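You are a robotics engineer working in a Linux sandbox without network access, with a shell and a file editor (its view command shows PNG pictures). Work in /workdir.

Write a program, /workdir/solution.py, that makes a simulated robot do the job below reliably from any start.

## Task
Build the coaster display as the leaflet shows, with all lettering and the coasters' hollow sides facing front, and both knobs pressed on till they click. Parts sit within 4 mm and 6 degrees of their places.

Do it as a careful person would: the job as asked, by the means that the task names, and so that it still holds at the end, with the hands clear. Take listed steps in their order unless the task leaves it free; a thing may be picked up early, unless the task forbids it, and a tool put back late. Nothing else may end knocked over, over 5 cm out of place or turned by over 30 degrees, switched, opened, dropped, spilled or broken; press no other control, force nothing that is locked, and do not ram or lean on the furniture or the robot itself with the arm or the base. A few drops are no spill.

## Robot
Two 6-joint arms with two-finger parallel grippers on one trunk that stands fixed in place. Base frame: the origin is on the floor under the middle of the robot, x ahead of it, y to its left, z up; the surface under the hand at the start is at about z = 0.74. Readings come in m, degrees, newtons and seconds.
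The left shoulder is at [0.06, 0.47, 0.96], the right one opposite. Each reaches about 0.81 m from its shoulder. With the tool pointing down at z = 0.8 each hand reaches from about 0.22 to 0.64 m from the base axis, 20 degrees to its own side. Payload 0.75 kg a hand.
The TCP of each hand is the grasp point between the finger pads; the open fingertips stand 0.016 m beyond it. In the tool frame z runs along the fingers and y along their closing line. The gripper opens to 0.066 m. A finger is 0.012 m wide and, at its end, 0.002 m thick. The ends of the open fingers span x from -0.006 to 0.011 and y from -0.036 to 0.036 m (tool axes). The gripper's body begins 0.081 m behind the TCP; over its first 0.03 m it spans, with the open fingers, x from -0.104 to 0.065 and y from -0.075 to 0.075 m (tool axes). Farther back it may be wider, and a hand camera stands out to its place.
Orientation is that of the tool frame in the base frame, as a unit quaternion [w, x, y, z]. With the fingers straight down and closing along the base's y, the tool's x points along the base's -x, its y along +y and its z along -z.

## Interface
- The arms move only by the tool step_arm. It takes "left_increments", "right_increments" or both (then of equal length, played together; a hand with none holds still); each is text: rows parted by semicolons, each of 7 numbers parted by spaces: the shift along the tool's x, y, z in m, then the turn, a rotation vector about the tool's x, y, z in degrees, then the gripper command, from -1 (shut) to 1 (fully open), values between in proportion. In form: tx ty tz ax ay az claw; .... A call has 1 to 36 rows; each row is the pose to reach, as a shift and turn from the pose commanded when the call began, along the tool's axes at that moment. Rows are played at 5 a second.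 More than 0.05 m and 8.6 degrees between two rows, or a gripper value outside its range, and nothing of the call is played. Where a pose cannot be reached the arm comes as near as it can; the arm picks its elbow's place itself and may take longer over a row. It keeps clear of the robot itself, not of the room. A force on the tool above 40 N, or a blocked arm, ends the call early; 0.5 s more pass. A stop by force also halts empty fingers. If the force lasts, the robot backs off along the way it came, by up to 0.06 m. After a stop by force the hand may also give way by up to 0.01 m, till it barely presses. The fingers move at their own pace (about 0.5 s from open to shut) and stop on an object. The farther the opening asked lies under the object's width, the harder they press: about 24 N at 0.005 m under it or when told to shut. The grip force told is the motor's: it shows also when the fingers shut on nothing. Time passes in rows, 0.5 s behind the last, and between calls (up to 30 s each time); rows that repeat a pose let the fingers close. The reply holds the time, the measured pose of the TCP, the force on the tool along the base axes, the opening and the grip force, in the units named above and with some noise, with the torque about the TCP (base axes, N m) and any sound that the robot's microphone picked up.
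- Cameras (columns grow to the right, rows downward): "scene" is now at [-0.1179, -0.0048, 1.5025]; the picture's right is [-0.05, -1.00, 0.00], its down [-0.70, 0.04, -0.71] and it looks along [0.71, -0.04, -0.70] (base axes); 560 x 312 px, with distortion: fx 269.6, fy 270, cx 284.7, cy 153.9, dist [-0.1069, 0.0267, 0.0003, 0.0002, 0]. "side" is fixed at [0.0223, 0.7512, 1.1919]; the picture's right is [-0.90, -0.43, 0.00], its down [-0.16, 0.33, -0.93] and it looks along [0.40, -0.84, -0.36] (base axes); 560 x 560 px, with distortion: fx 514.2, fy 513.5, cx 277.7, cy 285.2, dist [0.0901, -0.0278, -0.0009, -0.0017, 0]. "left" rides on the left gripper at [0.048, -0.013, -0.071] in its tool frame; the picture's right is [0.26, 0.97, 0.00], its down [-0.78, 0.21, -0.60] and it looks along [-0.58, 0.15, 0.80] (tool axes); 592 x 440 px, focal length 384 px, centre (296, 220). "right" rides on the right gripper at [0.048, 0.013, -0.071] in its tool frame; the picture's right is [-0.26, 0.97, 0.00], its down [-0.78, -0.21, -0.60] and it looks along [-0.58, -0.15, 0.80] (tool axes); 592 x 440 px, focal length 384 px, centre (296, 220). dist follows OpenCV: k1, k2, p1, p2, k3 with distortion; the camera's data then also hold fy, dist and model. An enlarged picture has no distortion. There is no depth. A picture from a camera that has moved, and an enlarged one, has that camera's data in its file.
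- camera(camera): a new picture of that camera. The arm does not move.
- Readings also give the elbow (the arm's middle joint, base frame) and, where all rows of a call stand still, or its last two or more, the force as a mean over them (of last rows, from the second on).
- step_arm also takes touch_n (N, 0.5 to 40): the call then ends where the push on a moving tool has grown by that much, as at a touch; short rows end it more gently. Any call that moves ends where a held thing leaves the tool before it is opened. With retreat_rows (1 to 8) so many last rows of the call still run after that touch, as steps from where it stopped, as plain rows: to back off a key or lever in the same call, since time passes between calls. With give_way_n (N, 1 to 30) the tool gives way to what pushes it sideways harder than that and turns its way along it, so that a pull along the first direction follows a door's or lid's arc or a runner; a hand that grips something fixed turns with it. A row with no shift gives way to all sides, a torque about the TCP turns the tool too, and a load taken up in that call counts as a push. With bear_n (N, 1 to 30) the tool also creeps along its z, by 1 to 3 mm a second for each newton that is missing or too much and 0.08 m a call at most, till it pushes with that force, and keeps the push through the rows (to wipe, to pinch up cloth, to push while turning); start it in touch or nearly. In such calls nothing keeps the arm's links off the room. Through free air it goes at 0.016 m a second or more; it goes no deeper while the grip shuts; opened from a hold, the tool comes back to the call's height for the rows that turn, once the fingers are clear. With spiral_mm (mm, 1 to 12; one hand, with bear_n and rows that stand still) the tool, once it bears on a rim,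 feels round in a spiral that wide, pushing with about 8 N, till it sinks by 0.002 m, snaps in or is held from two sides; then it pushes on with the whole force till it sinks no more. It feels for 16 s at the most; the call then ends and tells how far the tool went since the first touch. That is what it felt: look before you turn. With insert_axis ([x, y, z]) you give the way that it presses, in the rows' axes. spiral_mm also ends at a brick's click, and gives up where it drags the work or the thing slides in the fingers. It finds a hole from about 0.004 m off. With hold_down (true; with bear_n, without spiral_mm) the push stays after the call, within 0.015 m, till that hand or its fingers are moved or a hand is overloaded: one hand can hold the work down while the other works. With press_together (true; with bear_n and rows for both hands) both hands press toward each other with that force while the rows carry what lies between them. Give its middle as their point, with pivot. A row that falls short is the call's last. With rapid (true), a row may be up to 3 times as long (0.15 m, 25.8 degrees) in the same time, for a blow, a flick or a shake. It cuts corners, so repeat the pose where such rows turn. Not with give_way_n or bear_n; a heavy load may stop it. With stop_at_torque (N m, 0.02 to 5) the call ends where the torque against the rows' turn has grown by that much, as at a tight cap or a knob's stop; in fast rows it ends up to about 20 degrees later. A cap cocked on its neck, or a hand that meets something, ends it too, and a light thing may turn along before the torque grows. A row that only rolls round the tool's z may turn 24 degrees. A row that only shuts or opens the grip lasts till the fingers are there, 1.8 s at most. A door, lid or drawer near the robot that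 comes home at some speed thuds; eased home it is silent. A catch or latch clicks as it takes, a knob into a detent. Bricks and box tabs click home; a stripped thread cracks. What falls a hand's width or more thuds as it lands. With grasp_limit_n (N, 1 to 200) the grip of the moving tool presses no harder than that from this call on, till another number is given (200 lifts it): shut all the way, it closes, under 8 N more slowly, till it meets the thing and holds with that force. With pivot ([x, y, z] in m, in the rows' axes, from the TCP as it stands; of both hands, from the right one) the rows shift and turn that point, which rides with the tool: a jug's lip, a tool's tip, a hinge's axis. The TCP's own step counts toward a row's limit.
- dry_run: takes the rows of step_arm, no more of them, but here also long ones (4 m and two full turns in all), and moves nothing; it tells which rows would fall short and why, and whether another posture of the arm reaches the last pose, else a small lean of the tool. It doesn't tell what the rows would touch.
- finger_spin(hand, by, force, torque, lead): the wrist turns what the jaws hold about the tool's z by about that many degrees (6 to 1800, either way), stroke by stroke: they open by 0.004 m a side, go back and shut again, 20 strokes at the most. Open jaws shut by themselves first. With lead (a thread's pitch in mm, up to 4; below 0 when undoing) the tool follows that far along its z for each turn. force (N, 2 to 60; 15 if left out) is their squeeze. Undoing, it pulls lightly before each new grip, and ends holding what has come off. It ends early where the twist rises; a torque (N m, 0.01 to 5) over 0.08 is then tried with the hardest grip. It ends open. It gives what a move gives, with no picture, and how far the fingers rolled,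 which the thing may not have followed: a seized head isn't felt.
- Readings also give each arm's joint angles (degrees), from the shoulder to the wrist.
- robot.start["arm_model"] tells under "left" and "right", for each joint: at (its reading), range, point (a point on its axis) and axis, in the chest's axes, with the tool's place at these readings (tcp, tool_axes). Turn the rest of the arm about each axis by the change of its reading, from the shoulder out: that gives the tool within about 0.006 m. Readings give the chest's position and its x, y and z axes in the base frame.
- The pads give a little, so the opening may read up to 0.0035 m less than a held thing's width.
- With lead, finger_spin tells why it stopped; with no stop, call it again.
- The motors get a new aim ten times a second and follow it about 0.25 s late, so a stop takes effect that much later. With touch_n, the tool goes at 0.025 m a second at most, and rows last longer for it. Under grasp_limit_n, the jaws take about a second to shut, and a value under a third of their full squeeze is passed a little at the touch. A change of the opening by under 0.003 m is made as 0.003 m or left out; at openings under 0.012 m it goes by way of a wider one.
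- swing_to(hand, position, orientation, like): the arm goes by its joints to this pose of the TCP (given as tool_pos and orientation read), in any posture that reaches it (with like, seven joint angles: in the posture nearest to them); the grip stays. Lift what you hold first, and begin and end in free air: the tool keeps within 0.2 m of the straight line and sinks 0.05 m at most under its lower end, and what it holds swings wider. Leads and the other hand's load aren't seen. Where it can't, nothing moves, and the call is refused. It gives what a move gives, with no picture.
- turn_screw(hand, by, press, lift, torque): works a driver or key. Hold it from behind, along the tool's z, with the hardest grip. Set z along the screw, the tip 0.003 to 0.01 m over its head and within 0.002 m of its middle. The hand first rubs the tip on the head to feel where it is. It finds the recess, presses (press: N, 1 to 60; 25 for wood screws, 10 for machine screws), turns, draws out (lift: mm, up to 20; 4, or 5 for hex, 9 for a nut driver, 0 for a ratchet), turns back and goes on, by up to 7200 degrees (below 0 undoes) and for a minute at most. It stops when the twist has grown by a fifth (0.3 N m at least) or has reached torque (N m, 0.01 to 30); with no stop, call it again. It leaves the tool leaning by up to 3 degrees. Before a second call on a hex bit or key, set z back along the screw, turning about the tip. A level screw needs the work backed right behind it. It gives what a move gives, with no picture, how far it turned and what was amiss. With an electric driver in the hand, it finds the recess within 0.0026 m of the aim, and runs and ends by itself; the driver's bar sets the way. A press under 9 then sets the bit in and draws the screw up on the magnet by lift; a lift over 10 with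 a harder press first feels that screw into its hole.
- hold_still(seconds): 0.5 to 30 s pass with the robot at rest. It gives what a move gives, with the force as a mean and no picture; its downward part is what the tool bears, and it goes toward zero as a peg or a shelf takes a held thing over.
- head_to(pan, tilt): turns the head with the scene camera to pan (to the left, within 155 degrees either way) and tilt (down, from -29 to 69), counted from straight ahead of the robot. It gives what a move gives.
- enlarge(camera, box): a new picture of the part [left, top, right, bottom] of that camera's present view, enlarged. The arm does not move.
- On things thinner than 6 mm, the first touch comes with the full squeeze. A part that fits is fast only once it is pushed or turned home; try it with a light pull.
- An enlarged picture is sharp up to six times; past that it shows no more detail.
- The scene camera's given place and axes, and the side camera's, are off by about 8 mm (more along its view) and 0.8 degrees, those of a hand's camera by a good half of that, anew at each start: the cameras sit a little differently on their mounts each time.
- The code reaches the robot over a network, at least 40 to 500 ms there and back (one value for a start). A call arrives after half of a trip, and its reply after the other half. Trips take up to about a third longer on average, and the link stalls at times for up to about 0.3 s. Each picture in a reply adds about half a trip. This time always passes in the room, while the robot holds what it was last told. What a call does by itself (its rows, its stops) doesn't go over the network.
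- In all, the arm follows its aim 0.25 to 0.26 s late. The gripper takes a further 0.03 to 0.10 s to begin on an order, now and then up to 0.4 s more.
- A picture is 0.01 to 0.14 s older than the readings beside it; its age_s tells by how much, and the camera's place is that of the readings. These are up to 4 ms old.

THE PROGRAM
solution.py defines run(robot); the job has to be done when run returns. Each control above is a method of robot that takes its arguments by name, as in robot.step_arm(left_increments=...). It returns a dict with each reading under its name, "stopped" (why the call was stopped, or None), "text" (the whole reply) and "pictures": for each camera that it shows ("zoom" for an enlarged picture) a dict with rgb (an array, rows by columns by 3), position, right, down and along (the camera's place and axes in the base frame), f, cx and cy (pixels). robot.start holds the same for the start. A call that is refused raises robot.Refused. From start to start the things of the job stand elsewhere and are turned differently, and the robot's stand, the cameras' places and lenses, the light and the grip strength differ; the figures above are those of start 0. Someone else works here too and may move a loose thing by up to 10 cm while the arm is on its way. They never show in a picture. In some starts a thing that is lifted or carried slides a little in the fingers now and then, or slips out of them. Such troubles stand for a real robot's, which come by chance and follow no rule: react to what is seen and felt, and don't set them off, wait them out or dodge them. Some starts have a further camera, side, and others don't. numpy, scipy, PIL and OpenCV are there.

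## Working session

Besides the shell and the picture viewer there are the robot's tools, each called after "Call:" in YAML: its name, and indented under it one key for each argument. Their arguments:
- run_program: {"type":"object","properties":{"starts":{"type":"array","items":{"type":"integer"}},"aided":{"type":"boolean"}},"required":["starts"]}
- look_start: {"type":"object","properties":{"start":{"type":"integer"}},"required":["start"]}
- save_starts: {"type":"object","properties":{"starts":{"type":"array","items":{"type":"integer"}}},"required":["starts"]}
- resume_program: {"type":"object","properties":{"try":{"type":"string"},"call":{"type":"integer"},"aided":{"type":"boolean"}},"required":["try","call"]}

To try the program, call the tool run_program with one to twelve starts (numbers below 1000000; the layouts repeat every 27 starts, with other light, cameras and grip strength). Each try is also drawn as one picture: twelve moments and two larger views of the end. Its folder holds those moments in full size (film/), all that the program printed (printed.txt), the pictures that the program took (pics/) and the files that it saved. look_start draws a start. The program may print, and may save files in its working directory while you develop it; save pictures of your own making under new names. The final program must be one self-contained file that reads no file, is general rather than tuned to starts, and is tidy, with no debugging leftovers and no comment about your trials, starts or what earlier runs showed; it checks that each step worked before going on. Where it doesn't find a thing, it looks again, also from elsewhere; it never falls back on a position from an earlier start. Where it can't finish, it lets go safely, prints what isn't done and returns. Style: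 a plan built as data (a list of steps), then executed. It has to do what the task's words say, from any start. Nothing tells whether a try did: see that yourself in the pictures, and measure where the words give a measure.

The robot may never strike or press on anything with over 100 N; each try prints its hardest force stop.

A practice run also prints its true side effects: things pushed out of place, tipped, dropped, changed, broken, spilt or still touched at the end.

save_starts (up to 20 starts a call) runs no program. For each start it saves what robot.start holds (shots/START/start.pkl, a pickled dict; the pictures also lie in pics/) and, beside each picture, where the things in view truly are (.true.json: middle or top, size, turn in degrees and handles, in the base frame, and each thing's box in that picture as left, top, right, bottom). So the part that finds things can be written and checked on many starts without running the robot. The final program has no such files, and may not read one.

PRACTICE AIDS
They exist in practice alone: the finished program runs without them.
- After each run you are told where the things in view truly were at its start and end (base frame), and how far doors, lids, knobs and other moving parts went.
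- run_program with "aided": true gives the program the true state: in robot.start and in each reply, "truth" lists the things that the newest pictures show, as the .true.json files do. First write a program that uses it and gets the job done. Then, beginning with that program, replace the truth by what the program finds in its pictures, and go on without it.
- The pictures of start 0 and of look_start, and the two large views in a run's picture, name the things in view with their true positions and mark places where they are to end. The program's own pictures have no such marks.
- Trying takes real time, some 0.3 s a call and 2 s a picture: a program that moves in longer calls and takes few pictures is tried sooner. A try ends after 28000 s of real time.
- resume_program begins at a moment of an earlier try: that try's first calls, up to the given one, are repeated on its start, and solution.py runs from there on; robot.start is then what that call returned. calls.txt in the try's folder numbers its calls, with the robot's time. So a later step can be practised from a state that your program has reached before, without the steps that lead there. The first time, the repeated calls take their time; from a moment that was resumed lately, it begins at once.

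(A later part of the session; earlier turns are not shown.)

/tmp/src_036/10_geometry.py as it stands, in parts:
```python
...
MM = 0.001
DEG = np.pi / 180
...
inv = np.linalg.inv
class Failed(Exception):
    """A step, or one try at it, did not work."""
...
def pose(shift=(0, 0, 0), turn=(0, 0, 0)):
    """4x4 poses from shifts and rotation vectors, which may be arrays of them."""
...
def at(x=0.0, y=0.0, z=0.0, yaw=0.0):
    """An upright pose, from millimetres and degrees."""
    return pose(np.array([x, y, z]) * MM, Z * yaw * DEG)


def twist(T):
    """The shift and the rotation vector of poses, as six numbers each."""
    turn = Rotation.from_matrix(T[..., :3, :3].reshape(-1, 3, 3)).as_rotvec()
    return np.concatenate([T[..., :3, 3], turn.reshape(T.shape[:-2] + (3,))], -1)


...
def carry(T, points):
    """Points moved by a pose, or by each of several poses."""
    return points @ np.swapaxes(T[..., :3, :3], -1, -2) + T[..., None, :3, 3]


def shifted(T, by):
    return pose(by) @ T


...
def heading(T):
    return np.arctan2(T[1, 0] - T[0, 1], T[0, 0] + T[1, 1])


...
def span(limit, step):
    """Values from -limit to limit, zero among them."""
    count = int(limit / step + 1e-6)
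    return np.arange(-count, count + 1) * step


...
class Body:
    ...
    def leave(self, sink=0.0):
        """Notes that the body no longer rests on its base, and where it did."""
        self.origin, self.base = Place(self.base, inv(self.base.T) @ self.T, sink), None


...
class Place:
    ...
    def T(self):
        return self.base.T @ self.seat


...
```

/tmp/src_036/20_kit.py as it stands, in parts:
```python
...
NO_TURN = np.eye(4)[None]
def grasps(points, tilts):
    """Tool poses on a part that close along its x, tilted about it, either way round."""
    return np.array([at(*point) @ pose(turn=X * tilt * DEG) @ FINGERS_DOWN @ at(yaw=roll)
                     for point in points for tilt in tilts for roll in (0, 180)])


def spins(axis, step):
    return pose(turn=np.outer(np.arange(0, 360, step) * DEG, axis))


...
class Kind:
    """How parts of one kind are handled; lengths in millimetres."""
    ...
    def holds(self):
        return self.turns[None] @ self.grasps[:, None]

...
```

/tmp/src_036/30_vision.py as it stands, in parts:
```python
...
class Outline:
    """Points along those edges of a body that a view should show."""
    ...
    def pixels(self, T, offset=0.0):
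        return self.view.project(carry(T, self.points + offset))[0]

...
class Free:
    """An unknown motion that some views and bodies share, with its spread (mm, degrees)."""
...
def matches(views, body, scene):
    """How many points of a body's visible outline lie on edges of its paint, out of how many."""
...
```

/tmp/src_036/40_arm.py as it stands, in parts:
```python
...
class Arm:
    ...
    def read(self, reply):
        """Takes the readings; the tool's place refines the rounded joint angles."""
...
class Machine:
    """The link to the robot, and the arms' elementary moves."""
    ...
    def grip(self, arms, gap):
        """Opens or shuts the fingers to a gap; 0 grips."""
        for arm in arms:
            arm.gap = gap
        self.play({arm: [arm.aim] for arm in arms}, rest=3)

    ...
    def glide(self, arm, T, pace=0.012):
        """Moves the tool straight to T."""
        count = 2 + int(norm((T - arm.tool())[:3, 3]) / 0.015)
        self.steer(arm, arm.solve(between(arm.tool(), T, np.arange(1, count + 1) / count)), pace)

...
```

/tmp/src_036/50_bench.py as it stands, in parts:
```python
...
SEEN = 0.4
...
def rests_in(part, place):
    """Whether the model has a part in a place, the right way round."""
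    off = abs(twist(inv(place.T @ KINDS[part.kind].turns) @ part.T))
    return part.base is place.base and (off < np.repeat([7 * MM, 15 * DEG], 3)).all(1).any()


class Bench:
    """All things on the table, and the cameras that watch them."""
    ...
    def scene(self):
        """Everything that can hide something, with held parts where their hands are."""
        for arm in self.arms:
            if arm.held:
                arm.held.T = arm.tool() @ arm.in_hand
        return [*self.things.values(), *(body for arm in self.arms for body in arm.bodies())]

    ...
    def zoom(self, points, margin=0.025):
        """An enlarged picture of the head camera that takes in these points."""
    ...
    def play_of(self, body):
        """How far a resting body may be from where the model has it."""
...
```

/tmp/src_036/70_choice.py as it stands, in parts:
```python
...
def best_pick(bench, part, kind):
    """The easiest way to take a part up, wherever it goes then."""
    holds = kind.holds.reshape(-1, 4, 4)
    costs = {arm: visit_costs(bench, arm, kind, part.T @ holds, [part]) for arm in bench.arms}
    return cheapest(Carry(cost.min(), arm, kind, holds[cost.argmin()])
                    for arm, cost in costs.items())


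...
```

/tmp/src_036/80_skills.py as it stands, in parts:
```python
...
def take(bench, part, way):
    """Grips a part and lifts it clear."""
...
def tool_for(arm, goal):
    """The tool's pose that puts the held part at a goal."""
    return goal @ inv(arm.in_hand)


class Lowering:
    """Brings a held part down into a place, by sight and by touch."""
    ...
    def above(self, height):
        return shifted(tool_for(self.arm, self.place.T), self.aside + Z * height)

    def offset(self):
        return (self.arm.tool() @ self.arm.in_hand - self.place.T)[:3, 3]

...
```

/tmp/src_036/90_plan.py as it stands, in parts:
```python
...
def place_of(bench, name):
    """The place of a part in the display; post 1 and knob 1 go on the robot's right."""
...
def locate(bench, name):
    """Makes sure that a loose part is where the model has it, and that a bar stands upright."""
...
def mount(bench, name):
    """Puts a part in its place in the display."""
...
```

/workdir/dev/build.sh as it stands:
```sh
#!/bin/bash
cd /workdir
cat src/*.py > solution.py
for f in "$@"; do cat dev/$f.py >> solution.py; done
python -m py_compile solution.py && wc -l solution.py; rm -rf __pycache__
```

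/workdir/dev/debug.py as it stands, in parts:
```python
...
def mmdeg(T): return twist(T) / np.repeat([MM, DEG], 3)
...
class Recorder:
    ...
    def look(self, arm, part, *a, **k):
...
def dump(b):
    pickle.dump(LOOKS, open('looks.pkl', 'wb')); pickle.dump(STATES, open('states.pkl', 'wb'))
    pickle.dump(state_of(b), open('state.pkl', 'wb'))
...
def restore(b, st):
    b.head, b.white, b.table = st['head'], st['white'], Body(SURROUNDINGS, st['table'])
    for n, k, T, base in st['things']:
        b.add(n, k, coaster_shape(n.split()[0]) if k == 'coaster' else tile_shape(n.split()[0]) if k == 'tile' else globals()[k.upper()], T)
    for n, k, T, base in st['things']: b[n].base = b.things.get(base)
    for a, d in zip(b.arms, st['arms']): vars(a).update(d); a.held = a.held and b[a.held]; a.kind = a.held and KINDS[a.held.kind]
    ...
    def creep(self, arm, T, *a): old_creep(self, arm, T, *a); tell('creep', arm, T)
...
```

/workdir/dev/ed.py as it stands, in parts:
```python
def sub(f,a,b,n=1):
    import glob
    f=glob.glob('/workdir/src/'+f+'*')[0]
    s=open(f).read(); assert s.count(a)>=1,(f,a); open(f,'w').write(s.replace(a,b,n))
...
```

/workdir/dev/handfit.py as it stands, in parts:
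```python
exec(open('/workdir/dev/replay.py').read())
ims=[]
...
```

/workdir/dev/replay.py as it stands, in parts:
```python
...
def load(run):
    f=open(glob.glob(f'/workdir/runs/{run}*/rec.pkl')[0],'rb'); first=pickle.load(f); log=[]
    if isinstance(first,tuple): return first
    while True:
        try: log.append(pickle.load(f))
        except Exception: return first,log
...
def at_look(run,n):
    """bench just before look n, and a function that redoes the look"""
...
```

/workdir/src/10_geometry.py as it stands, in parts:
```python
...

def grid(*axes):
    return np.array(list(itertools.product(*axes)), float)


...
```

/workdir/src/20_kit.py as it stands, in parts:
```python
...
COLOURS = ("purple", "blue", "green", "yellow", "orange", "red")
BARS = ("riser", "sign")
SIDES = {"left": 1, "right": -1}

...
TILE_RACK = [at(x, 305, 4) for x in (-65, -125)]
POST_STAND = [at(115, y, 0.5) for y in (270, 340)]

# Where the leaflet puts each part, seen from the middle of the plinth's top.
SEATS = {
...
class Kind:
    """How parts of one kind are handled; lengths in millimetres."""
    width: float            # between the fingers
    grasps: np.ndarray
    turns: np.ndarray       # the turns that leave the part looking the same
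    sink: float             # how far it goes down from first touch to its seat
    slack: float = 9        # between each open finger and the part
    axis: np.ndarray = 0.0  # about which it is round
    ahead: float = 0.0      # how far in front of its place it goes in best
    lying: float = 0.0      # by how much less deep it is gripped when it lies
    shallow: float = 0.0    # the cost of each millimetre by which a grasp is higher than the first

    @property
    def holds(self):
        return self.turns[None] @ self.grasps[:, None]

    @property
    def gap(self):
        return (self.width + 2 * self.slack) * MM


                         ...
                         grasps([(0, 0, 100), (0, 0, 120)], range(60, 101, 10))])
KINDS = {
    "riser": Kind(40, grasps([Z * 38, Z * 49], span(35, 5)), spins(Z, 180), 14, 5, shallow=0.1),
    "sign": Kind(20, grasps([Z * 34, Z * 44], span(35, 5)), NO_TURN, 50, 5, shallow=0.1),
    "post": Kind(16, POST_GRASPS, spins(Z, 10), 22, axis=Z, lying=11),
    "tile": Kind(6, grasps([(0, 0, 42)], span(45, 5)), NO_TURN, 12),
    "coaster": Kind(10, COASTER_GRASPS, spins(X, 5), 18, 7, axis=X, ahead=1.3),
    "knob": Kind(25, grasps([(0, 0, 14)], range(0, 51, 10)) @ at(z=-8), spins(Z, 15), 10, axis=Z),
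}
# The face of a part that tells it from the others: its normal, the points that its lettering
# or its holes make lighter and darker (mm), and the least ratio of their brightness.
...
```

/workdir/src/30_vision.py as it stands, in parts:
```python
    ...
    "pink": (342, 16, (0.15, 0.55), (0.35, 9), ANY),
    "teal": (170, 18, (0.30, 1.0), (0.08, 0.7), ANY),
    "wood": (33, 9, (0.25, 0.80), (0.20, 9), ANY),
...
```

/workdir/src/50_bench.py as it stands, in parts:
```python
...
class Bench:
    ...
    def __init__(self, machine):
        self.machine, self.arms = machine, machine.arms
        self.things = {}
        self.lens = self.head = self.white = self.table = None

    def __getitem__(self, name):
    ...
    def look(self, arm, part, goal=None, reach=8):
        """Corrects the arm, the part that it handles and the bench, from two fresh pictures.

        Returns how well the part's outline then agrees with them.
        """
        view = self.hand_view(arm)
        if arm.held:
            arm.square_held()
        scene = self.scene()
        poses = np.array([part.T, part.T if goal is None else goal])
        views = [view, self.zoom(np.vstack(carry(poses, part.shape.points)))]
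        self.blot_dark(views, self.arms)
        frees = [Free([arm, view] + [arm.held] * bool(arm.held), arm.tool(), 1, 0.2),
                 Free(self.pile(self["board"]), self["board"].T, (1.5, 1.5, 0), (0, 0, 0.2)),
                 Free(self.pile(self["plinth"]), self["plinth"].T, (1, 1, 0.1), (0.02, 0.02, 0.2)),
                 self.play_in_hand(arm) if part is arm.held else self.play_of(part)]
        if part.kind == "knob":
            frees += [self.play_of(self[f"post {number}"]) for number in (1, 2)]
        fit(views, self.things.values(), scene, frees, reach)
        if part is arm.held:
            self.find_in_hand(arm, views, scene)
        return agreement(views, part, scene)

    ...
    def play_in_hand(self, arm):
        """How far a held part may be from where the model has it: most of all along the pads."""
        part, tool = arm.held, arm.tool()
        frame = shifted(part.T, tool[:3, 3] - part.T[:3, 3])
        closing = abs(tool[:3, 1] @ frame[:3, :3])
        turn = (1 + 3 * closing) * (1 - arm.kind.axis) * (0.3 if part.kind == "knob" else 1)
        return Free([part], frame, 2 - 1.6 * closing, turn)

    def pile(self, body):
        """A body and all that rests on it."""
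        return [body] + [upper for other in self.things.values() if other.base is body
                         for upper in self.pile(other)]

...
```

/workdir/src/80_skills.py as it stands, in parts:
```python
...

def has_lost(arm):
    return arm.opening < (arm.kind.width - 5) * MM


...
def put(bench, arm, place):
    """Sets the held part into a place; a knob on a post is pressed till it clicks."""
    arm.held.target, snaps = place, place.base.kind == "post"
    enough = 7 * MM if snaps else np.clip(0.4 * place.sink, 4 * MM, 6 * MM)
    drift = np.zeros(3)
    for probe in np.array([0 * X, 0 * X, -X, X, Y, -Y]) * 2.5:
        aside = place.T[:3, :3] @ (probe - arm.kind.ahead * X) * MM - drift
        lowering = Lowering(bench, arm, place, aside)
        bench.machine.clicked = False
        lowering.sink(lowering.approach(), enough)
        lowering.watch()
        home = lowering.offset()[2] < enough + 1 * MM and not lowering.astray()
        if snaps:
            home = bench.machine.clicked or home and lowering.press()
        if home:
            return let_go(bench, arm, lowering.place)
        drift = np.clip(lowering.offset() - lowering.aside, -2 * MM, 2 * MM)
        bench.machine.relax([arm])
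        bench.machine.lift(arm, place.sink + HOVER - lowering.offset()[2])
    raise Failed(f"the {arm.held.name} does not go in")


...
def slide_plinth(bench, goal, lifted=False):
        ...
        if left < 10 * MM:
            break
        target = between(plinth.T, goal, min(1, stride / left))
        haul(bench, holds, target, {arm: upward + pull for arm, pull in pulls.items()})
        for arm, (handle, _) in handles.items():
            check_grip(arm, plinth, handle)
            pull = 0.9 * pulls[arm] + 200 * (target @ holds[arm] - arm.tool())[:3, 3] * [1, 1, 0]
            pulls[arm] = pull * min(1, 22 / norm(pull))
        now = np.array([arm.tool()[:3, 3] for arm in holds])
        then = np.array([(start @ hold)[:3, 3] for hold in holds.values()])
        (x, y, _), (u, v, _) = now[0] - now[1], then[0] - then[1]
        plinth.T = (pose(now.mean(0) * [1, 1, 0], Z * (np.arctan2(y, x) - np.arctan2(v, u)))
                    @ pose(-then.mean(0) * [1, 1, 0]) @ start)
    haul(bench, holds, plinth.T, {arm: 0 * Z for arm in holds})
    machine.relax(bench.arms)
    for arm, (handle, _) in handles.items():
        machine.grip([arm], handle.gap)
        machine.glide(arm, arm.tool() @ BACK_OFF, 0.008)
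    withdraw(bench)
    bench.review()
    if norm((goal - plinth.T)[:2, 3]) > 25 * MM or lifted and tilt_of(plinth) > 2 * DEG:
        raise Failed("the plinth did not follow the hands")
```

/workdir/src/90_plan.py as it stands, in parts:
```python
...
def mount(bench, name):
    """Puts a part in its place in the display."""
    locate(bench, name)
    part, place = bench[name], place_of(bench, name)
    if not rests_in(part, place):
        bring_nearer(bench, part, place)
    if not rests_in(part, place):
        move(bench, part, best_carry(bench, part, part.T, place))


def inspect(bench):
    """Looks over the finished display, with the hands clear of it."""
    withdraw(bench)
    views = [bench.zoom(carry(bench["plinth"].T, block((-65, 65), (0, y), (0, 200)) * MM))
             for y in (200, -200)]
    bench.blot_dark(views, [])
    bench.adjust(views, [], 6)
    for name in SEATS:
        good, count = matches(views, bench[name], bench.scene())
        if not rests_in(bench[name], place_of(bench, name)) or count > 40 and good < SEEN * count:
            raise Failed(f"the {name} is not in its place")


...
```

View /workdir/dev/a.png

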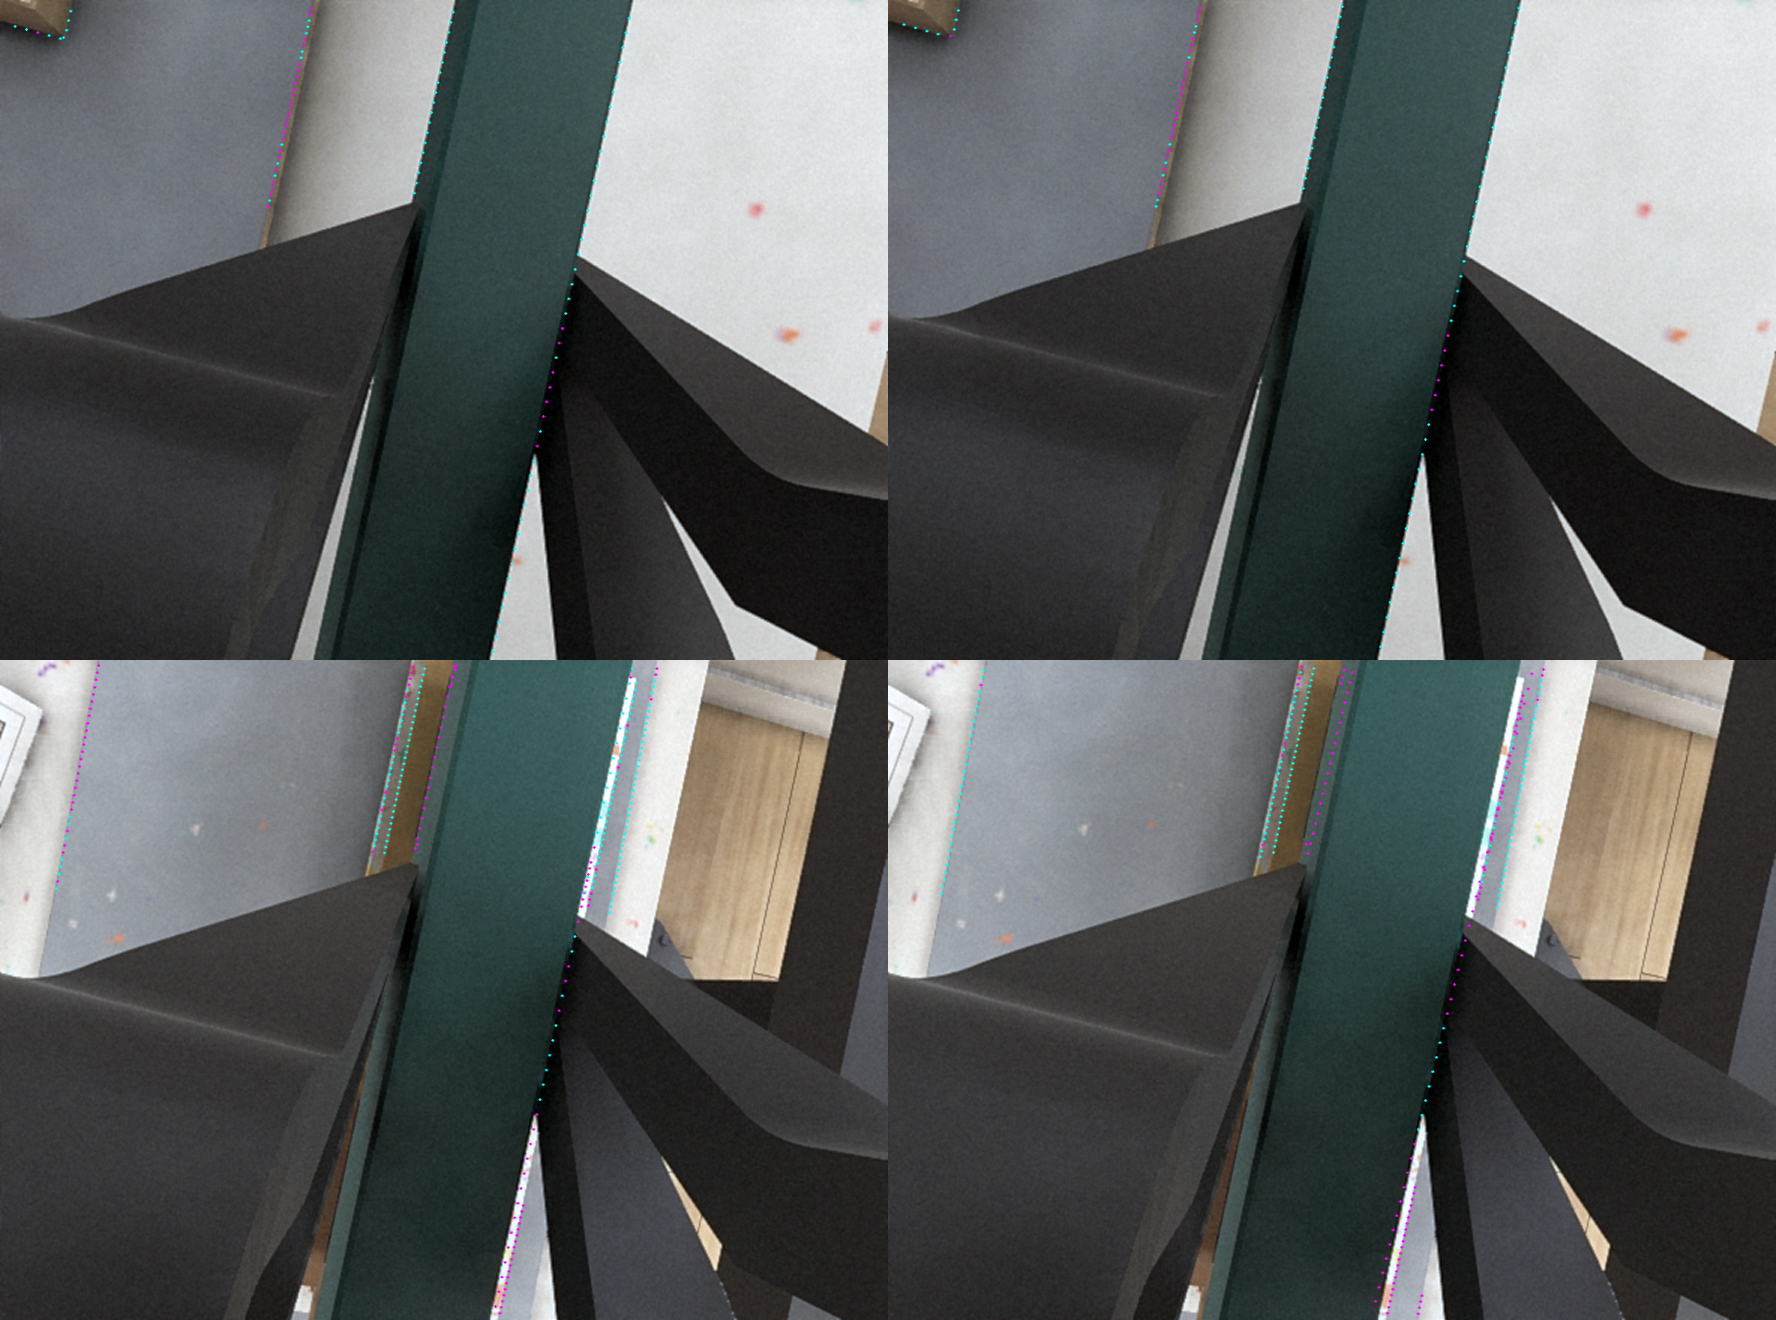

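```bash
cd /workdir; cat > /tmp/e.py <<'E'
exec(open('/workdir/dev/replay.py').read())
b,arm,part,a,k=at_look('037_start1002',82); old=Outline.edges; c=[0]
def edges(self,reach):
    o,w=old(self,reach)
    if self.body is part and self.view.size[0]==592 and c[0]<6:
        c[0]+=1; px=self.pixels(part.T)
        print('reach %.1f'%reach)
        for side in (1,-1):
            m=self.normals[:,0]*side>0; i=np.flatnonzero(m)[np.argsort(px[m,1])][::5]
            print('  ',side,' '.join('%d:%.1f/%.1f'%(px[j,1],o[j],w[j]) for j in i))
        if c[0]==1:
            v=self.view; hsv=cv2.cvtColor((v.rgb/v.white).astype('f4'),cv2.COLOR_RGB2HSV)
            for row in (30,100):
                print(row,[(x,*hsv[row,x].round(2).tolist()) for x in (range(292,316,4) if row==30 else range(278,300,4))])
            cv2.imwrite('/workdir/dev/a.png',np.hstack([v.rgb[...,::-1],cv2.cvtColor(v.maps['teal'],8)]))
    return o,w
Outline.edges=edges
b.look(arm,part,*a,**k)
E
python /tmp/e.py | cut -c1-330
```

```text
reach 14.2
   1 12:-1.2/1.0 61:-1.3/1.0 111:-1.2/1.0 160:-1.4/1.0 210:-3.4/1.0 259:-1.0/0.6 309:-1.8/1.0 358:-1.8/0.2 407:-10.7/0.0
   -1 7:-10.8/1.0 41:-10.5/1.0 75:-10.6/1.0 108:-10.6/1.0
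30 [(292, 35.93000030517578, 0.44999998807907104, 0.4699999988079071), (296, 74.12000274658203, 0.12999999523162842, 0.44999998807907104), (300, 179.08999633789062, 0.1899999976158142, 0.4699999988079071), (304, 178.22000122070312, 0.18000000715255737, 0.46000000834465027), (308, 162.32000732421875, 0.3199999928474426, 0.3899999
100 [(278, 37.52000045776367, 0.41999998688697815, 0.4099999964237213), (282, 171.77000427246094, 0.17000000178813934, 0.4399999976158142), (286, 172.33999633789062, 0.1899999976158142, 0.4399999976158142), (290, 163.89999389648438, 0.20000000298023224, 0.44999998807907104), (294, 164.9499969482422, 0.3499999940395355, 0.3199999
reach 11.0
   1 21:-1.8/1.0 70:-1.1/1.0 119:-0.6/1.0 168:0.1/1.0 217:-1.4/0.7 265:1.6/0.7 313:1.6/0.8 361:-11.2/0.0 409:-16.5/0.0
   -1 14:-4.3/1.0 47:-4.5/1.0 80:-5.0/1.0 113:-5.3/1.0
reach 8.8
   1 22:-3.7/1.0 71:-2.6/1.0 121:-1.5/1.0 170:-0.4/1.0 218:-1.5/0.5 267:2.0/0.8 315:2.5/0.8 363:3.6/0.0 411:-14.0/0.0
   -1 15:-0.2/1.0 48:-0.8/1.0 81:-1.5/1.0 114:-2.0/1.0
reach 7.0
   1 5:-5.4/1.0 55:-4.0/1.0 104:-2.7/1.0 154:-1.4/1.0 202:-2.1/0.9 251:1.9/0.6 299:0.5/0.6 347:3.7/0.0 395:-4.0/0.0
   -1 8:0.1/1.0 41:-0.5/1.0 74:-1.1/1.0 108:-2.0/1.0
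reach 5.5
   1 9:-9.5/0.0 59:-9.5/0.0 109:-9.5/0.0 158:-3.6/1.0 206:-3.6/1.0 255:0.8/0.6 303:1.7/0.9 350:4.1/0.1 397:-0.5/0.0
   -1 7:0.2/1.0 41:-0.9/1.0 74:-1.9/1.0 107:-3.1/1.0
reach 4.4
   1 9:-8.5/0.0 59:-9.5/0.0 109:-8.5/0.0 158:-8.5/0.0 207:-8.5/0.0 256:-1.0/0.6 304:0.1/0.8 351:2.6/0.0 399:-1.9/0.0
   -1 5:-0.3/1.0 39:-1.5/1.0 73:-2.6/1.0 107:-4.0/1.0
```

```bash
cd /workdir; cat > dev/signset.py <<'E'
# collects the looks at a held sign above the posts into small files
exec(open('/workdir/dev/replay.py').read())
os.makedirs('/workdir/dev/signs',exist_ok=True)
for d in sorted(glob.glob('/workdir/runs/0*/states.pkl')):
    run=d.split('/')[3]
    if os.path.exists(f'/workdir/dev/signs/{run}.pkl'): continue
    try:
        S=pickle.load(open(d,'rb')); start,log=load(run)
    except Exception as e: print(run,'skip',e); continue
    lens=[r for nm,kk,r in log if nm=='camera' and kk['camera']=='scene'][-1]['pictures']['scene']
    out=[]
    for n,(st,i,side,name,a,k) in enumerate(S):
        s=pickle.loads(st); arm=[x for x in s['arms'] if x['side']==side][0]
        if name=='sign' and arm['held']=='sign' and log[i][0]=='camera': out.append((n,s,side,a,k,log[i:i+2]))
    pickle.dump((dict((k,v) for k,v in start.items() if k not in('pictures',)),lens,out),open(f'/workdir/dev/signs/{run}.pkl','wb')); print(run,len(out),end='; ')
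E
time python dev/signset.py 2>&1 | tail -5 | cut -c1-1500; du -sh dev/signs
```

```text
020_start0 8; 020_start1 8; 020_start3 8; 021_start14 0; 021_start21 4; 021_start26 4; 021_start4 8; 021_start7 8; 021_start8 8; 023_start41 8; 023_start48 8; 024_start59 8; 024_start68 8; 025_start64 8; 025_start70 8; 025_start76 8; 025_start78 8; 026_start60 8; 026_start63 8; 026_start65 8; 026_start66 8; 026_start72 8; 026_start73 8; 026_start74 1; 026_start80 8; 027_start56 5; 027_start61 8; 027_start67 8; 027_start69 8; 027_start71 8; 027_start74 8; 027_start77 8; 027_start79 8; 027_start80 8; 028_start107 11; 028_start83 8; 029_start110 7; 029_start111 0; 029_start122 1; 029_start134 9; 029_start143 9; 029_start83 1; 030_start110 9; 030_start111 5; 030_start122 1; 030_start150 11; 030_start161 5; 030_start83 1; 031_start110 4; 031_start111 4; 031_start134 4; 031_start143 4; 031_start150 8; 031_start161 4; 032_start110 4; 032_start111 4; 032_start134 11; 032_start143 9; 032_start161 9; 032_start83 9; 033_start163 11; 033_start168 8; 033_start171 8; 033_start174 8; 033_start176 8; 033_start181 8; 033_start185 8; 033_start188 8; 037_start1002 17; 
642M	dev/signs
real	0m20.340s
user	0m8.044s
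sys	0m4.460s
```

```bash
cd /workdir; cat > dev/signtest.py <<'E'
# usage: signtest.py 'python patch' : in-hand yaw and yaw error of the held sign at looks without contact
exec(open('/workdir/dev/replay.py').read())
cv2.setNumThreads(1)
exec(sys.argv[1])
class Rp(Replay):
    def __init__(s,start,log): s.start,s.log,s.i=start,log,0
rows=[]
for f in sorted(glob.glob('/workdir/dev/signs/*.pkl')):
    start,lens,looks=pickle.load(open(f,'rb')); line=[]
    for n,s,side,a,k,log in looks:
        b=Bench(Machine(Rp(start,log))); restore(b,s); b.lens=lens; arm=[x for x in b.arms if x.side==side][0]; part=b['sign']; b.scene()
        if not a or a[0][2,3]<.9 or part.T[2,3]-a[0][2,3]<.054 or abs(arm.hold[1,3])>.001: continue
        r=b.look(arm,part,*a,**k); tr=log[1][2].get('truth')
        t=[x for x in tr if 'header' in x['name']]
        e=twist(inv(arm.hold@arm.in_hand)if 0 else arm.hold@arm.in_hand)[5]/DEG
        err=(heading(part.T)/DEG-t[0]['yaw']-90+180)%360-180 if t else np.nan
        line.append('%d:%.1f/%.1f'%(n,e,err)); rows.append((e,err,r))
    if len(sys.argv)>2 and line: print(f.split('/')[-1][:-4],*line,end=' | ')
rows=np.array(rows); print('\nn',len(rows),'inhand rms %.2f max %.2f'%(rows[:,0].std(),abs(rows[:,0]).max()),'err rms %.2f'%np.sqrt(np.nanmean(rows[:,1]**2)),'>1:',(abs(rows[:,1])>1).sum(),'max %.2f'%np.nanmax(abs(rows[:,1])),'agree %.3f'%rows[:,2].mean())
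E
export OMP_NUM_THREADS=1 OPENBLAS_NUM_THREADS=1; (python dev/signtest.py pass v > /tmp/a.txt 2>&1 &  python dev/signtest.py 'PAINTS["teal"]=(170,18,(0.18,1.0),(0.08,0.7),ANY)' v > /tmp/b.txt 2>&1; wait); cat /tmp/a.txt | cut -c1-3000; tail -1 /tmp/b.txt
```

```text
020_start0 84:0.1/-0.1 85:0.1/-0.2 | 020_start1 84:0.1/0.2 85:0.1/0.9 | 020_start3 89:-0.1/0.2 90:-0.3/-0.3 | 021_start4 84:-1.0/-0.6 85:-1.3/-0.9 | 021_start7 93:-1.1/-1.8 94:-1.1/-1.5 | 021_start8 84:-0.6/-0.1 85:-0.6/-0.3 | 023_start41 85:0.1/-0.4 86:0.1/-0.2 | 023_start48 95:0.0/-0.3 96:0.1/-0.2 | 024_start59 82:-0.1/-0.8 83:-0.1/-0.9 | 024_start68 82:-0.2/-0.1 83:-0.2/0.7 | 025_start64 82:-0.1/0.5 83:-0.2/0.3 | 025_start70 91:-0.2/0.1 92:-0.2/-0.1 | 025_start76 94:-0.2/0.9 95:-0.2/0.6 | 025_start78 91:0.1/-0.8 92:0.0/-0.7 | 026_start60 88:-0.2/-0.2 89:-0.2/0.1 | 026_start63 90:0.1/0.2 91:0.1/0.2 | 026_start65 90:0.1/0.2 91:0.0/0.5 | 026_start66 85:-0.2/-0.2 86:-0.2/0.2 | 026_start72 88:-0.1/0.2 89:-0.1/0.7 | 026_start73 91:0.2/-0.1 92:0.2/-0.2 | 026_start80 88:-0.2/0.6 89:-0.2/0.8 | 027_start61 82:-1.4/-0.6 83:0.0/1.0 | 027_start67 96:-0.3/0.1 97:-0.1/0.2 | 027_start69 124:-0.0/-0.4 125:-0.0/-0.3 | 027_start71 91:0.5/-0.8 92:0.5/-0.2 | 027_start74 85:-0.3/-0.4 86:-0.3/-0.0 | 027_start77 91:-0.1/0.3 92:-0.1/0.1 | 027_start79 94:0.1/-1.0 95:0.1/-1.0 | 027_start80 91:-0.4/0.2 92:-0.4/-0.4 | 028_start107 105:-0.0/-0.2 106:-0.1/-0.8 | 029_start134 95:0.0/-0.7 96:0.0/0.1 | 029_start143 82:-0.0/-0.6 83:-0.0/0.1 | 030_start110 88:-0.3/-0.1 89:-0.3/-0.2 | 030_start150 91:-0.1/-0.3 92:-0.1/-0.4 | 031_start150 104:0.0/-0.2 105:0.0/-0.1 | 032_start134 88:0.0/-0.2 89:0.0/-0.3 | 032_start143 105:-0.1/-0.2 106:0.0/-1.0 | 032_start161 87:-0.0/-1.2 88:0.0/-1.4 | 032_start83 94:1.1/-0.0 95:1.2/-0.0 | 033_start163 82:-1.5/-0.9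 83:-1.8/-1.0 85:-0.4/1.0 86:-0.4/1.0 | 033_start168 88:0.1/0.8 89:0.0/0.1 | 033_start171 94:-0.0/0.4 95:0.0/-0.2 | 033_start174 82:0.1/0.2 83:0.1/0.1 | 033_start176 82:-0.3/-0.0 83:-0.3/0.3 | 033_start181 82:-0.2/-0.2 83:0.1/0.5 | 033_start185 82:-0.2/-0.5 83:-0.2/-0.4 | 033_start188 88:-0.9/-0.7 89:-0.3/-0.5 | 037_start1002 82:-1.4/-1.0 83:-1.9/-1.5 85:-1.6/-1.6 86:-1.7/-1.9 88:0.2/-0.0 89:-1.5/-1.5 91:0.1/0.0 92:0.1/0.3 | 
n 104 inhand rms 0.52 max 1.94 err rms 0.66 >1: 13 max 1.86 agree 0.941
n 104 inhand rms 0.16 max 0.59 err rms 0.55 >1: 8 max 1.55 agree 0.978
```

```bash
cd /workdir; python - <<'E'
s=open('dev/signtest.py').read()
s=s.replace("err=(heading(part.T)/DEG-t[0]['yaw']-90+180)%360-180 if t else np.nan","p=[x for x in tr if 'plinth' in x['name']]\n        err=((heading(part.T)-heading(b['plinth'].T))/DEG-t[0]['yaw']+p[0]['yaw']+180)%360-180 if t and p else np.nan")
open('dev/signtest.py','w').write(s)
E
cat > /tmp/p1.py <<'E'
def play_in_hand(self, arm):
    part, tool = arm.held, arm.tool()
    frame = shifted(part.T, tool[:3, 3] - part.T[:3, 3])
    closing = abs(tool[:3, 1] @ frame[:3, :3])
    return Free([part], frame, 2 - 1.6 * closing, SQ + (4-SQ) * closing)
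Bench.play_in_hand=play_in_hand
E
export OMP_NUM_THREADS=1 OPENBLAS_NUM_THREADS=1
t(){ echo "$1 $2 $(python dev/signtest.py "PAINTS['teal']=(170,18,($1,1.0),(0.08,0.7),ANY); SQ=$2; exec(open('/tmp/p1.py').read())" 2>&1 | tail -1)"; }
(t 0.30 1; t 0.18 1; t 0.14 1; t 0.22 1 ) & (t 0.30 0.2; t 0.18 0.2; t 0.18 0.4; t 0.14 0.3); wait
```

```text
0.30 1 n 104 inhand rms 0.52 max 1.94 err rms 0.69 >1: 15 max 2.17 agree 0.941
0.30 0.2 n 104 inhand rms 0.09 max 0.35 err rms 0.38 >1: 0 max 0.99 agree 0.929
0.18 0.2 n 104 inhand rms 0.09 max 0.28 err rms 0.38 >1: 0 max 0.97 agree 0.976
0.18 1 n 104 inhand rms 0.16 max 0.59 err rms 0.36 >1: 0 max 0.95 agree 0.978
0.18 0.4 n 104 inhand rms 0.15 max 0.53 err rms 0.36 >1: 0 max 0.96 agree 0.977
0.14 1 n 104 inhand rms 0.16 max 0.59 err rms 0.36 >1: 0 max 0.95 agree 0.978
0.14 0.3 n 104 inhand rms 0.12 max 0.47 err rms 0.37 >1: 0 max 0.97 agree 0.978
0.22 1 n 104 inhand rms 0.18 max 0.62 err rms 0.35 >1: 0 max 0.95 agree 0.977
```

```bash
cd /workdir; cat dev/ed.py; python - <<'E'
exec(open('/workdir/dev/ed.py').read())
sub('30','"teal": (170, 18, (0.30, 1.0)','"teal": (170, 18, (0.20, 1.0)')
sub('50','''        turn = (1 + 3 * closing) * (1 - arm.kind.axis) * (0.3 if part.kind == "knob" else 1)
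        return Free([part], frame, 2 - 1.6 * closing, turn)''','''        across, along = {"knob": (0.3, 1.2), "riser": (0.3, 4), "sign": (0.3, 4)}.get(part.kind, (1, 4))
        turn = (across + (along - across) * closing) * (1 - arm.kind.axis)
        return Free([part], frame, 2 - 1.6 * closing, turn)''')
sub('50','''        across, along = {"knob": (0.3, 1.2), "riser": (0.3, 4), "sign": (0.3, 4)}.get(part.kind, (1, 4))
        turn = (across + (along - across) * closing) * (1 - arm.kind.axis)
''','''        turn = np.interp(closing, (0, 1), arm.kind.wobble) * (1 - arm.kind.axis)
''')
sub('20','''    shallow: float = 0.0    # the cost of each millimetre by which a grasp is higher than the first
''','''    shallow: float = 0.0    # the cost of each millimetre by which a grasp is higher than the first
    wobble: tuple = (1, 4)  # degrees by which it may turn against the pads, and along them
''')
sub('20','''KINDS = {
    "riser": Kind(40, grasps([Z * 38, Z * 49], span(35, 5)), spins(Z, 180), 14, 5, shallow=0.1),
    "sign": Kind(20, grasps([Z * 34, Z * 44], span(35, 5)), NO_TURN, 50, 5, shallow=0.1),
''','''LIKE_A_BAR = {"slack": 5, "shallow": 0.1, "wobble": (0.3, 4)}
KINDS = {
    "riser": Kind(40, grasps([Z * 38, Z * 49], span(35, 5)), spins(Z, 180), 14, **LIKE_A_BAR),
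    "sign": Kind(20, grasps([Z * 34, Z * 44], span(35, 5)), NO_TURN, 50, **LIKE_A_BAR),
''')
sub('20','''range(0, 51, 10)) @ at(z=-8), spins(Z, 15), 10, axis=Z),
''','''range(0, 51, 10)) @ at(z=-8), spins(Z, 15), 10,
                 axis=Z, wobble=(0.3, 1.2)),
''')
sub('20','''BARS = ("riser", "sign")
''','''BARS, POSTS = ("riser", "sign"), ("post 1", "post 2")
''')
sub('10','''def grid(*axes):''','''def level_motion(before, after):
    """The level shift and turn that bring two points nearest to two others."""
    (x, y, _), (u, v, _) = after[0] - after[1], before[0] - before[1]
    turn = Z * (np.arctan2(y, x) - np.arctan2(v, u))
    return pose(after.mean(0) * [1, 1, 0], turn) @ pose(-before.mean(0) * [1, 1, 0])


def grid(*axes):''')
sub('80','''        now = np.array([arm.tool()[:3, 3] for arm in holds])
        then = np.array([(start @ hold)[:3, 3] for hold in holds.values()])
        (x, y, _), (u, v, _) = now[0] - now[1], then[0] - then[1]
        plinth.T = (pose(now.mean(0) * [1, 1, 0], Z * (np.arctan2(y, x) - np.arctan2(v, u)))
                    @ pose(-then.mean(0) * [1, 1, 0]) @ start)
''','''        then = np.array([(start @ hold)[:3, 3] for hold in holds.values()])
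        plinth.T = level_motion(then, np.array([arm.tool()[:3, 3] for arm in holds])) @ start
''')
sub('50','''        self.lens = self.head = self.white = self.table = None
''','''        self.lens = self.head = self.white = self.table = self.last_views = None
''')
sub('50','''        views = [view, self.zoom(np.vstack(carry(poses, part.shape.points)))]
''','''        views = self.last_views = [view, self.zoom(np.vstack(carry(poses, part.shape.points)))]
''')
sub('50','''        if part.kind == "knob":
            frees += [self.play_of(self[f"post {number}"]) for number in (1, 2)]
''','''        if part.kind in ("sign", "knob"):
            frees += [self.play_of(self[name]) for name in POSTS]
''')
sub('50','''    def pile(self, body):''','''    def is_gone(self, part, views):
        """Whether views that ought to show a part show too little of it."""
        good, count = matches(views, part, self.scene())
        return count > 40 and good < SEEN * count

    def pile(self, body):''')
sub('90','''        good, count = matches(views, bench[name], bench.scene())
        if not rests_in(bench[name], place_of(bench, name)) or count > 40 and good < SEEN * count:
''','''        if bench.is_gone(bench[name], views) or not rests_in(bench[name], place_of(bench, name)):
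''')
sub('80','''def has_lost(arm):''','''class Threading(Lowering):
    """Brings the sign down over both posts, which may lean a little in their holes."""

    def watch(self):
        super().watch()
        posts = sorted((self.bench[name] for name in POSTS), key=lambda post: post.T[1, 3])
        for post in posts:
            if self.bench.is_gone(post, self.bench.last_views):
                post.leave(KINDS["post"].sink * MM)
                raise Failed(f"the {post.name} has left its hole")
        if self.offset()[2] > self.place.sink:
            holes = carry(self.place.T, SIGN_HOLES * MM)
            tips = np.vstack([carry(post.T, POST_TIP * MM) for post in posts])
            onto = level_motion(holes[holes[:, 1].argsort()], tips)
            self.place.seat = inv(self.place.base.T) @ onto @ self.place.T

    def sink(self, level, enough):
        """Goes on only if both tips have entered; a sign with one end caught tilts and jams."""
        while -10 * MM < level - self.offset()[2] and self.offset()[2] > self.place.sink - 6 * MM:
            level -= 3 * MM
            self.machine.creep(self.arm, self.above(level), 0)
        self.watch()
        if abs(self.part.T[2, 1]) < 1.5 * DEG:
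            super().sink(level, enough)


def has_lost(arm):''')
sub('80','''    drift = np.zeros(3)
''','''    drift, threads = np.zeros(3), arm.held.kind == "sign" and place.sink > 0
''')
sub('80','''lowering = Lowering(bench, arm, place, aside)''','''lowering = (Threading if threads else Lowering)(bench, arm, place, aside)''')
sub('20','''POST_STAND = [at(115, y, 0.5) for y in (270, 340)]
''','''POST_STAND = [at(115, y, 0.5) for y in (270, 340)]
POST_TIP, SIGN_HOLES = grid([0], [0], [204]), grid([0], (-180, 180), [0])
''')
sub('90','''    """Puts a part in its place in the display."""
    locate(bench, name)
''','''    """Puts a part in its place in the display, unless it is there; the sign needs its posts."""
    locate(bench, name)
    if name == "sign":
        for post in POSTS:
            mount(bench, post)
''')
E
python - <<'E'
s=open('/workdir/dev/signtest.py').read()
s=s.replace("        line.append(","""        P=inv(b['plinth'].T); tips=[carry(P@b[x].T,POST_TIP*MM)[0]/MM for x in POSTS]; tips=[x[:2]-[38,180*np.sign(x[1])] for x in tips]
        m=[matches(b.last_views,b[x],b.scene()) for x in POSTS]; T.append([*tips[0],*tips[1],min(g/c for g,c in m),min(c for g,c in m)])
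        if max(map(norm,tips))>2.2 or T[-1][4]<.6: print(f[-16:],n,np.array(T[-1]))
        line.append(""").replace("rows=[]","rows=[];T=[]")+"T=np.array(T);print(T.mean(0),T.std(0),T.min(0))\n"
open('/workdir/dev/signtest.py','w').write(s)
E
python dev/signtest.py pass
```

```text
def sub(f,a,b,n=1):
    import glob
    f=glob.glob('/workdir/src/'+f+'*')[0]
    s=open(f).read(); assert s.count(a)>=1,(f,a); open(f,'w').write(s.replace(a,b,n))
def cut(f,a,b,new=''):
    import glob
    f=glob.glob('/workdir/src/'+f+'*')[0]
    s=open(f).read(); i=s.index(a); j=s.index(b,i) if b else len(s); open(f,'w').write(s[:i]+new+s[j:])
029_start134.pkl 95 [-2.27  0.91 -1.72  0.61  0.94 93.  ]
029_start134.pkl 96 [-2.2   0.96 -1.48  0.69  0.95 92.  ]
37_start1002.pkl 86 [-3.37  1.17  0.1   0.15  0.92 84.  ]

n 104 inhand rms 0.13 max 0.47 err rms 0.37 >1: 0 max 0.97 agree 0.975
[ 0.16 -0.16 -0.22  0.09  0.92 93.39] [0.9  0.42 0.75 0.24 0.06 4.92] [-3.37 -1.79 -1.95 -0.76  0.73 77.  ]
```

```bash
cd /workdir; cat dev/surv.py; export OMP_NUM_THREADS=1 OPENBLAS_NUM_THREADS=1; R=$(ls runs | grep -E '^0(26|27|33|37)'); (python dev/surv.py $(echo "$R" | head -13) > /tmp/a.txt 2>&1 & python dev/surv.py $(echo "$R" | tail -n +14) > /tmp/b.txt 2>&1; wait); cat /tmp/a.txt /tmp/b.txt | cut -c1-150
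cat > dev/t5.py <<'E'
# own test faults around the sign
def inject5(robot):
    rng = np.random.default_rng(int(abs(robot.start['left_tool_pos'][1]) * 1e4) + 1); state = dict(skew=2, pull=PULL(rng)); G = globals()
    old_above, old_init, old_mount = Threading.above, Threading.__init__, mount
    def init(self, *a):
        old_init(self, *a); self.skew = np.eye(4)
        if state['skew']:
            state['skew'] -= 1; y = rng.choice([180, -180]); self.skew = at(0, y) @ at(yaw=rng.choice([-1, 1]) * rng.uniform(1, 2)) @ at(0, -y); print('   TEST skew', mmdeg(self.skew))
    def above(self, height): return shifted(tool_for(self.arm, self.place.T @ self.skew), self.aside + Z * height)
    Threading.__init__, Threading.above = init, above
    old_locate = locate
    def my_locate(bench, name):
        if name == 'sign' and state['pull'] and bench['red coaster'].base is bench['plinth']:
            state['pull'] = False; post = bench['post %d' % rng.integers(1, 3)]; keep = post.T, post.base, post.origin
            way = best_pick(bench, post, KINDS['post']); take(bench, post, way); arm = way.arm
            bench.machine.glide(arm, shifted(arm.tool(), np.array([rng.uniform(-.02, .03), np.sign(post.T[1, 3]) * .016, -.012])), .004)
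            bench.machine.grip([arm], .05); arm.held = None; bench.machine.glide(arm, arm.tool() @ at(z=-60)); post.T, post.base, post.origin = keep
            print('Trouble: TEST pulled', post.name)
        old_locate(bench, name)
    G['locate'] = my_locate
PULL = lambda rng: rng.random() < .6
_run = run
def run(robot):
    inject5(robot); _run(robot)
E
dev/build.sh debug t3 t5
```

```text
exec(open('/workdir/dev/replay.py').read())
VERBOSE=1
for run in sys.argv[1:]:
    R=Replay(run); b=Bench(Machine(R)); V=[]
    oz=Bench.zoom
    def z(s,*a,**k): V.append(oz(s,*a,**k)); return V[-1]
    Bench.zoom=z
    try: find_things(b)
    except Exception as e: print('EXC',repr(e))
    Bench.zoom=oz
    T=[r['truth'] for n,k,r in R.log[:R.i] if r.get('truth')]
    print(run,truth_error(b,max(T,key=len),['plinth','riser','sign','knob 1','knob 2']) if T else '',[int(np.degrees(heading(b[n].T))) for n in ('plinth','sign')], 'tilt %.1f'%np.degrees(np.arccos(b['plinth'].T[2,2])), [b[n].base.name for n in ('knob 1','knob 2')])
sheet("/workdir/dev/a.png",[overlay(v,b.things.values(),b.scene(),2) for v in (V[7],V[2],V[5],V[6])],2)
026_start60 riser(1 0 0) sign(1 0 0) plinth(1 1 5) knob1(0 0 0) knob2(0 1 0) [-1, -178] tilt 0.0 ['board', 'board']
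026_start63 riser(-0 0 0) sign(1 0 0) plinth(1 -0 5) knob1(0 -0 0) knob2(0 -1 0) [-1, -1] tilt 0.0 ['board', 'board']
026_start65 riser(0 1 1) sign(0 1 0) plinth(1 0 5) knob1(2 -0 0) knob2(3 -0 1) [0, 0] tilt 0.0 ['board', 'board']
026_start66 riser(0 1 0) sign(1 0 0) plinth(1 0 5) knob1(0 0 1) knob2(0 -0 1) [0, 0] tilt 0.0 ['board', 'board']
026_start72 riser(1 0 1) sign(1 -0 0) plinth(1 1 5) knob1(-1 -0 0) knob2(-2 0 0) [0, 0] tilt 0.0 ['board', 'board']
026_start73 riser(0 1 0) sign(0 0 0) plinth(0 1 5) knob1(0 1 0) knob2(1 0 0) [0, -169] tilt 0.0 ['board', 'board']
026_start74 riser(0 0 1) sign(0 0 0) plinth(0 -1 5) knob1(2 -0 0) knob2(2 -0 0) [0, 179] tilt 0.0 ['board', 'board']
026_start80 riser(0 1 1) sign(1 1 0) plinth(1 1 5) knob1(2 0 0) knob2(3 0 0) [178, 1] tilt 0.0 ['board', 'board']
027_start56 riser(0 0 0) sign(1 -1 0) plinth(1 0 5) knob1(0 -1 0) knob2(0 -1 1) [0, 0] tilt 0.0 ['board', 'board']
027_start61 riser(1 -0 0) sign(1 -1 0) plinth(1 1 5) knob1(-2 -0 0) knob2(-3 -1 0) [1, 1] tilt 0.0 ['board', '']
027_start67 riser(0 1 0) sign(1 0 0) plinth(1 1 5) knob1(-2 0 0) knob2(-2 -0 0) [0, 0] tilt 0.0 ['board', 'board']
027_start69 riser(0 1 0) sign(0 0 0) plinth(1 1 5) knob1(-0 1 0) knob2(-0 0 0) [0, 0] tilt 0.0 ['board', 'board']
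EXC AssertionError(('step_arm', 'head_to', 13))
027_start71 riser(1 1 0) sign(1 1 0) plinth(1 1 5) knob1(-1 1 0) knob2(-1 1 0) [0, 0] tilt 0.0 ['board', 'board']
027_start74 riser(0 0 1) sign(0 0 0) plinth(0 -1 5) knob1(2 -0 0) knob2(2 -0 0) [0, 179] tilt 0.0 ['board', 'board']
027_start77 riser(0 1 0) sign(-0 -0 0) plinth(1 1 5) knob1(-3 0 0) knob2(-3 0 0) [0, 170] tilt 0.0 ['board', 'board']
027_start79 riser(1 1 0) sign(1 0 0) plinth(0 0 5) knob1(1 0 0) knob2(1 -0 0) [0, 0] tilt 0.0 ['board', 'board']
027_start80 riser(0 1 1) sign(1 1 0) plinth(1 1 5) knob1(3 0 0) knob2(3 0 0) [178, 1] tilt 0.0 ['board', 'board']
033_start163 riser(1 1 0) sign(1 0 0) plinth(1 -1 5) knob1(1 -1 0) knob2(2 -0 0) [1, 1] tilt 0.0 ['board', 'board']
033_start168 riser(1 1 0) sign(1 0 0) plinth(2 -0 5) knob1(0 0 1) knob2(0 -0 0) [0, -177] tilt 0.0 ['board', 'board']
033_start171 riser(-0 0 0) sign(1 1 0) plinth(1 -0 5) knob1(0 -0 0) knob2(0 -0 0) [0, 0] tilt 0.0 ['board', 'board']
033_start174 riser(0 1 0) sign(1 0 0) plinth(1 0 5) knob1(0 0 0) knob2(-0 -0 0) [0, 0] tilt 0.0 ['board', 'board']
033_start176 riser(1 1 0) sign(1 1 0) plinth(2 -0 5) knob1(2 -0 0) knob2(2 -0 0) [172, -4] tilt 0.0 ['board', 'board']
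033_start181 riser(0 0 0) sign(0 0 0) plinth(0 -0 5) knob1(0 -0 0) knob2(1 -0 0) [-1, -170] tilt 0.0 ['board', 'board']
033_start185 riser(0 1 0) sign(-1 -1 0) plinth(1 1 5) knob1(-3 0 1) knob2(-3 0 1) [-1, 169] tilt 0.0 ['board', 'board']
033_start188 riser(-0 0 1) sign(1 1 0) plinth(1 -0 5) knob1(2 -1 0) knob2(3 -1 0) [177, 1] tilt 0.0 ['board', 'board']
037_start1002 riser(0 1 1) sign(1 1 0) plinth(0 1 5) knob1(0 1 0) knob2(1 0 0) [1, 1] tilt 0.0 ['board', 'board']
2471 solution.py
```

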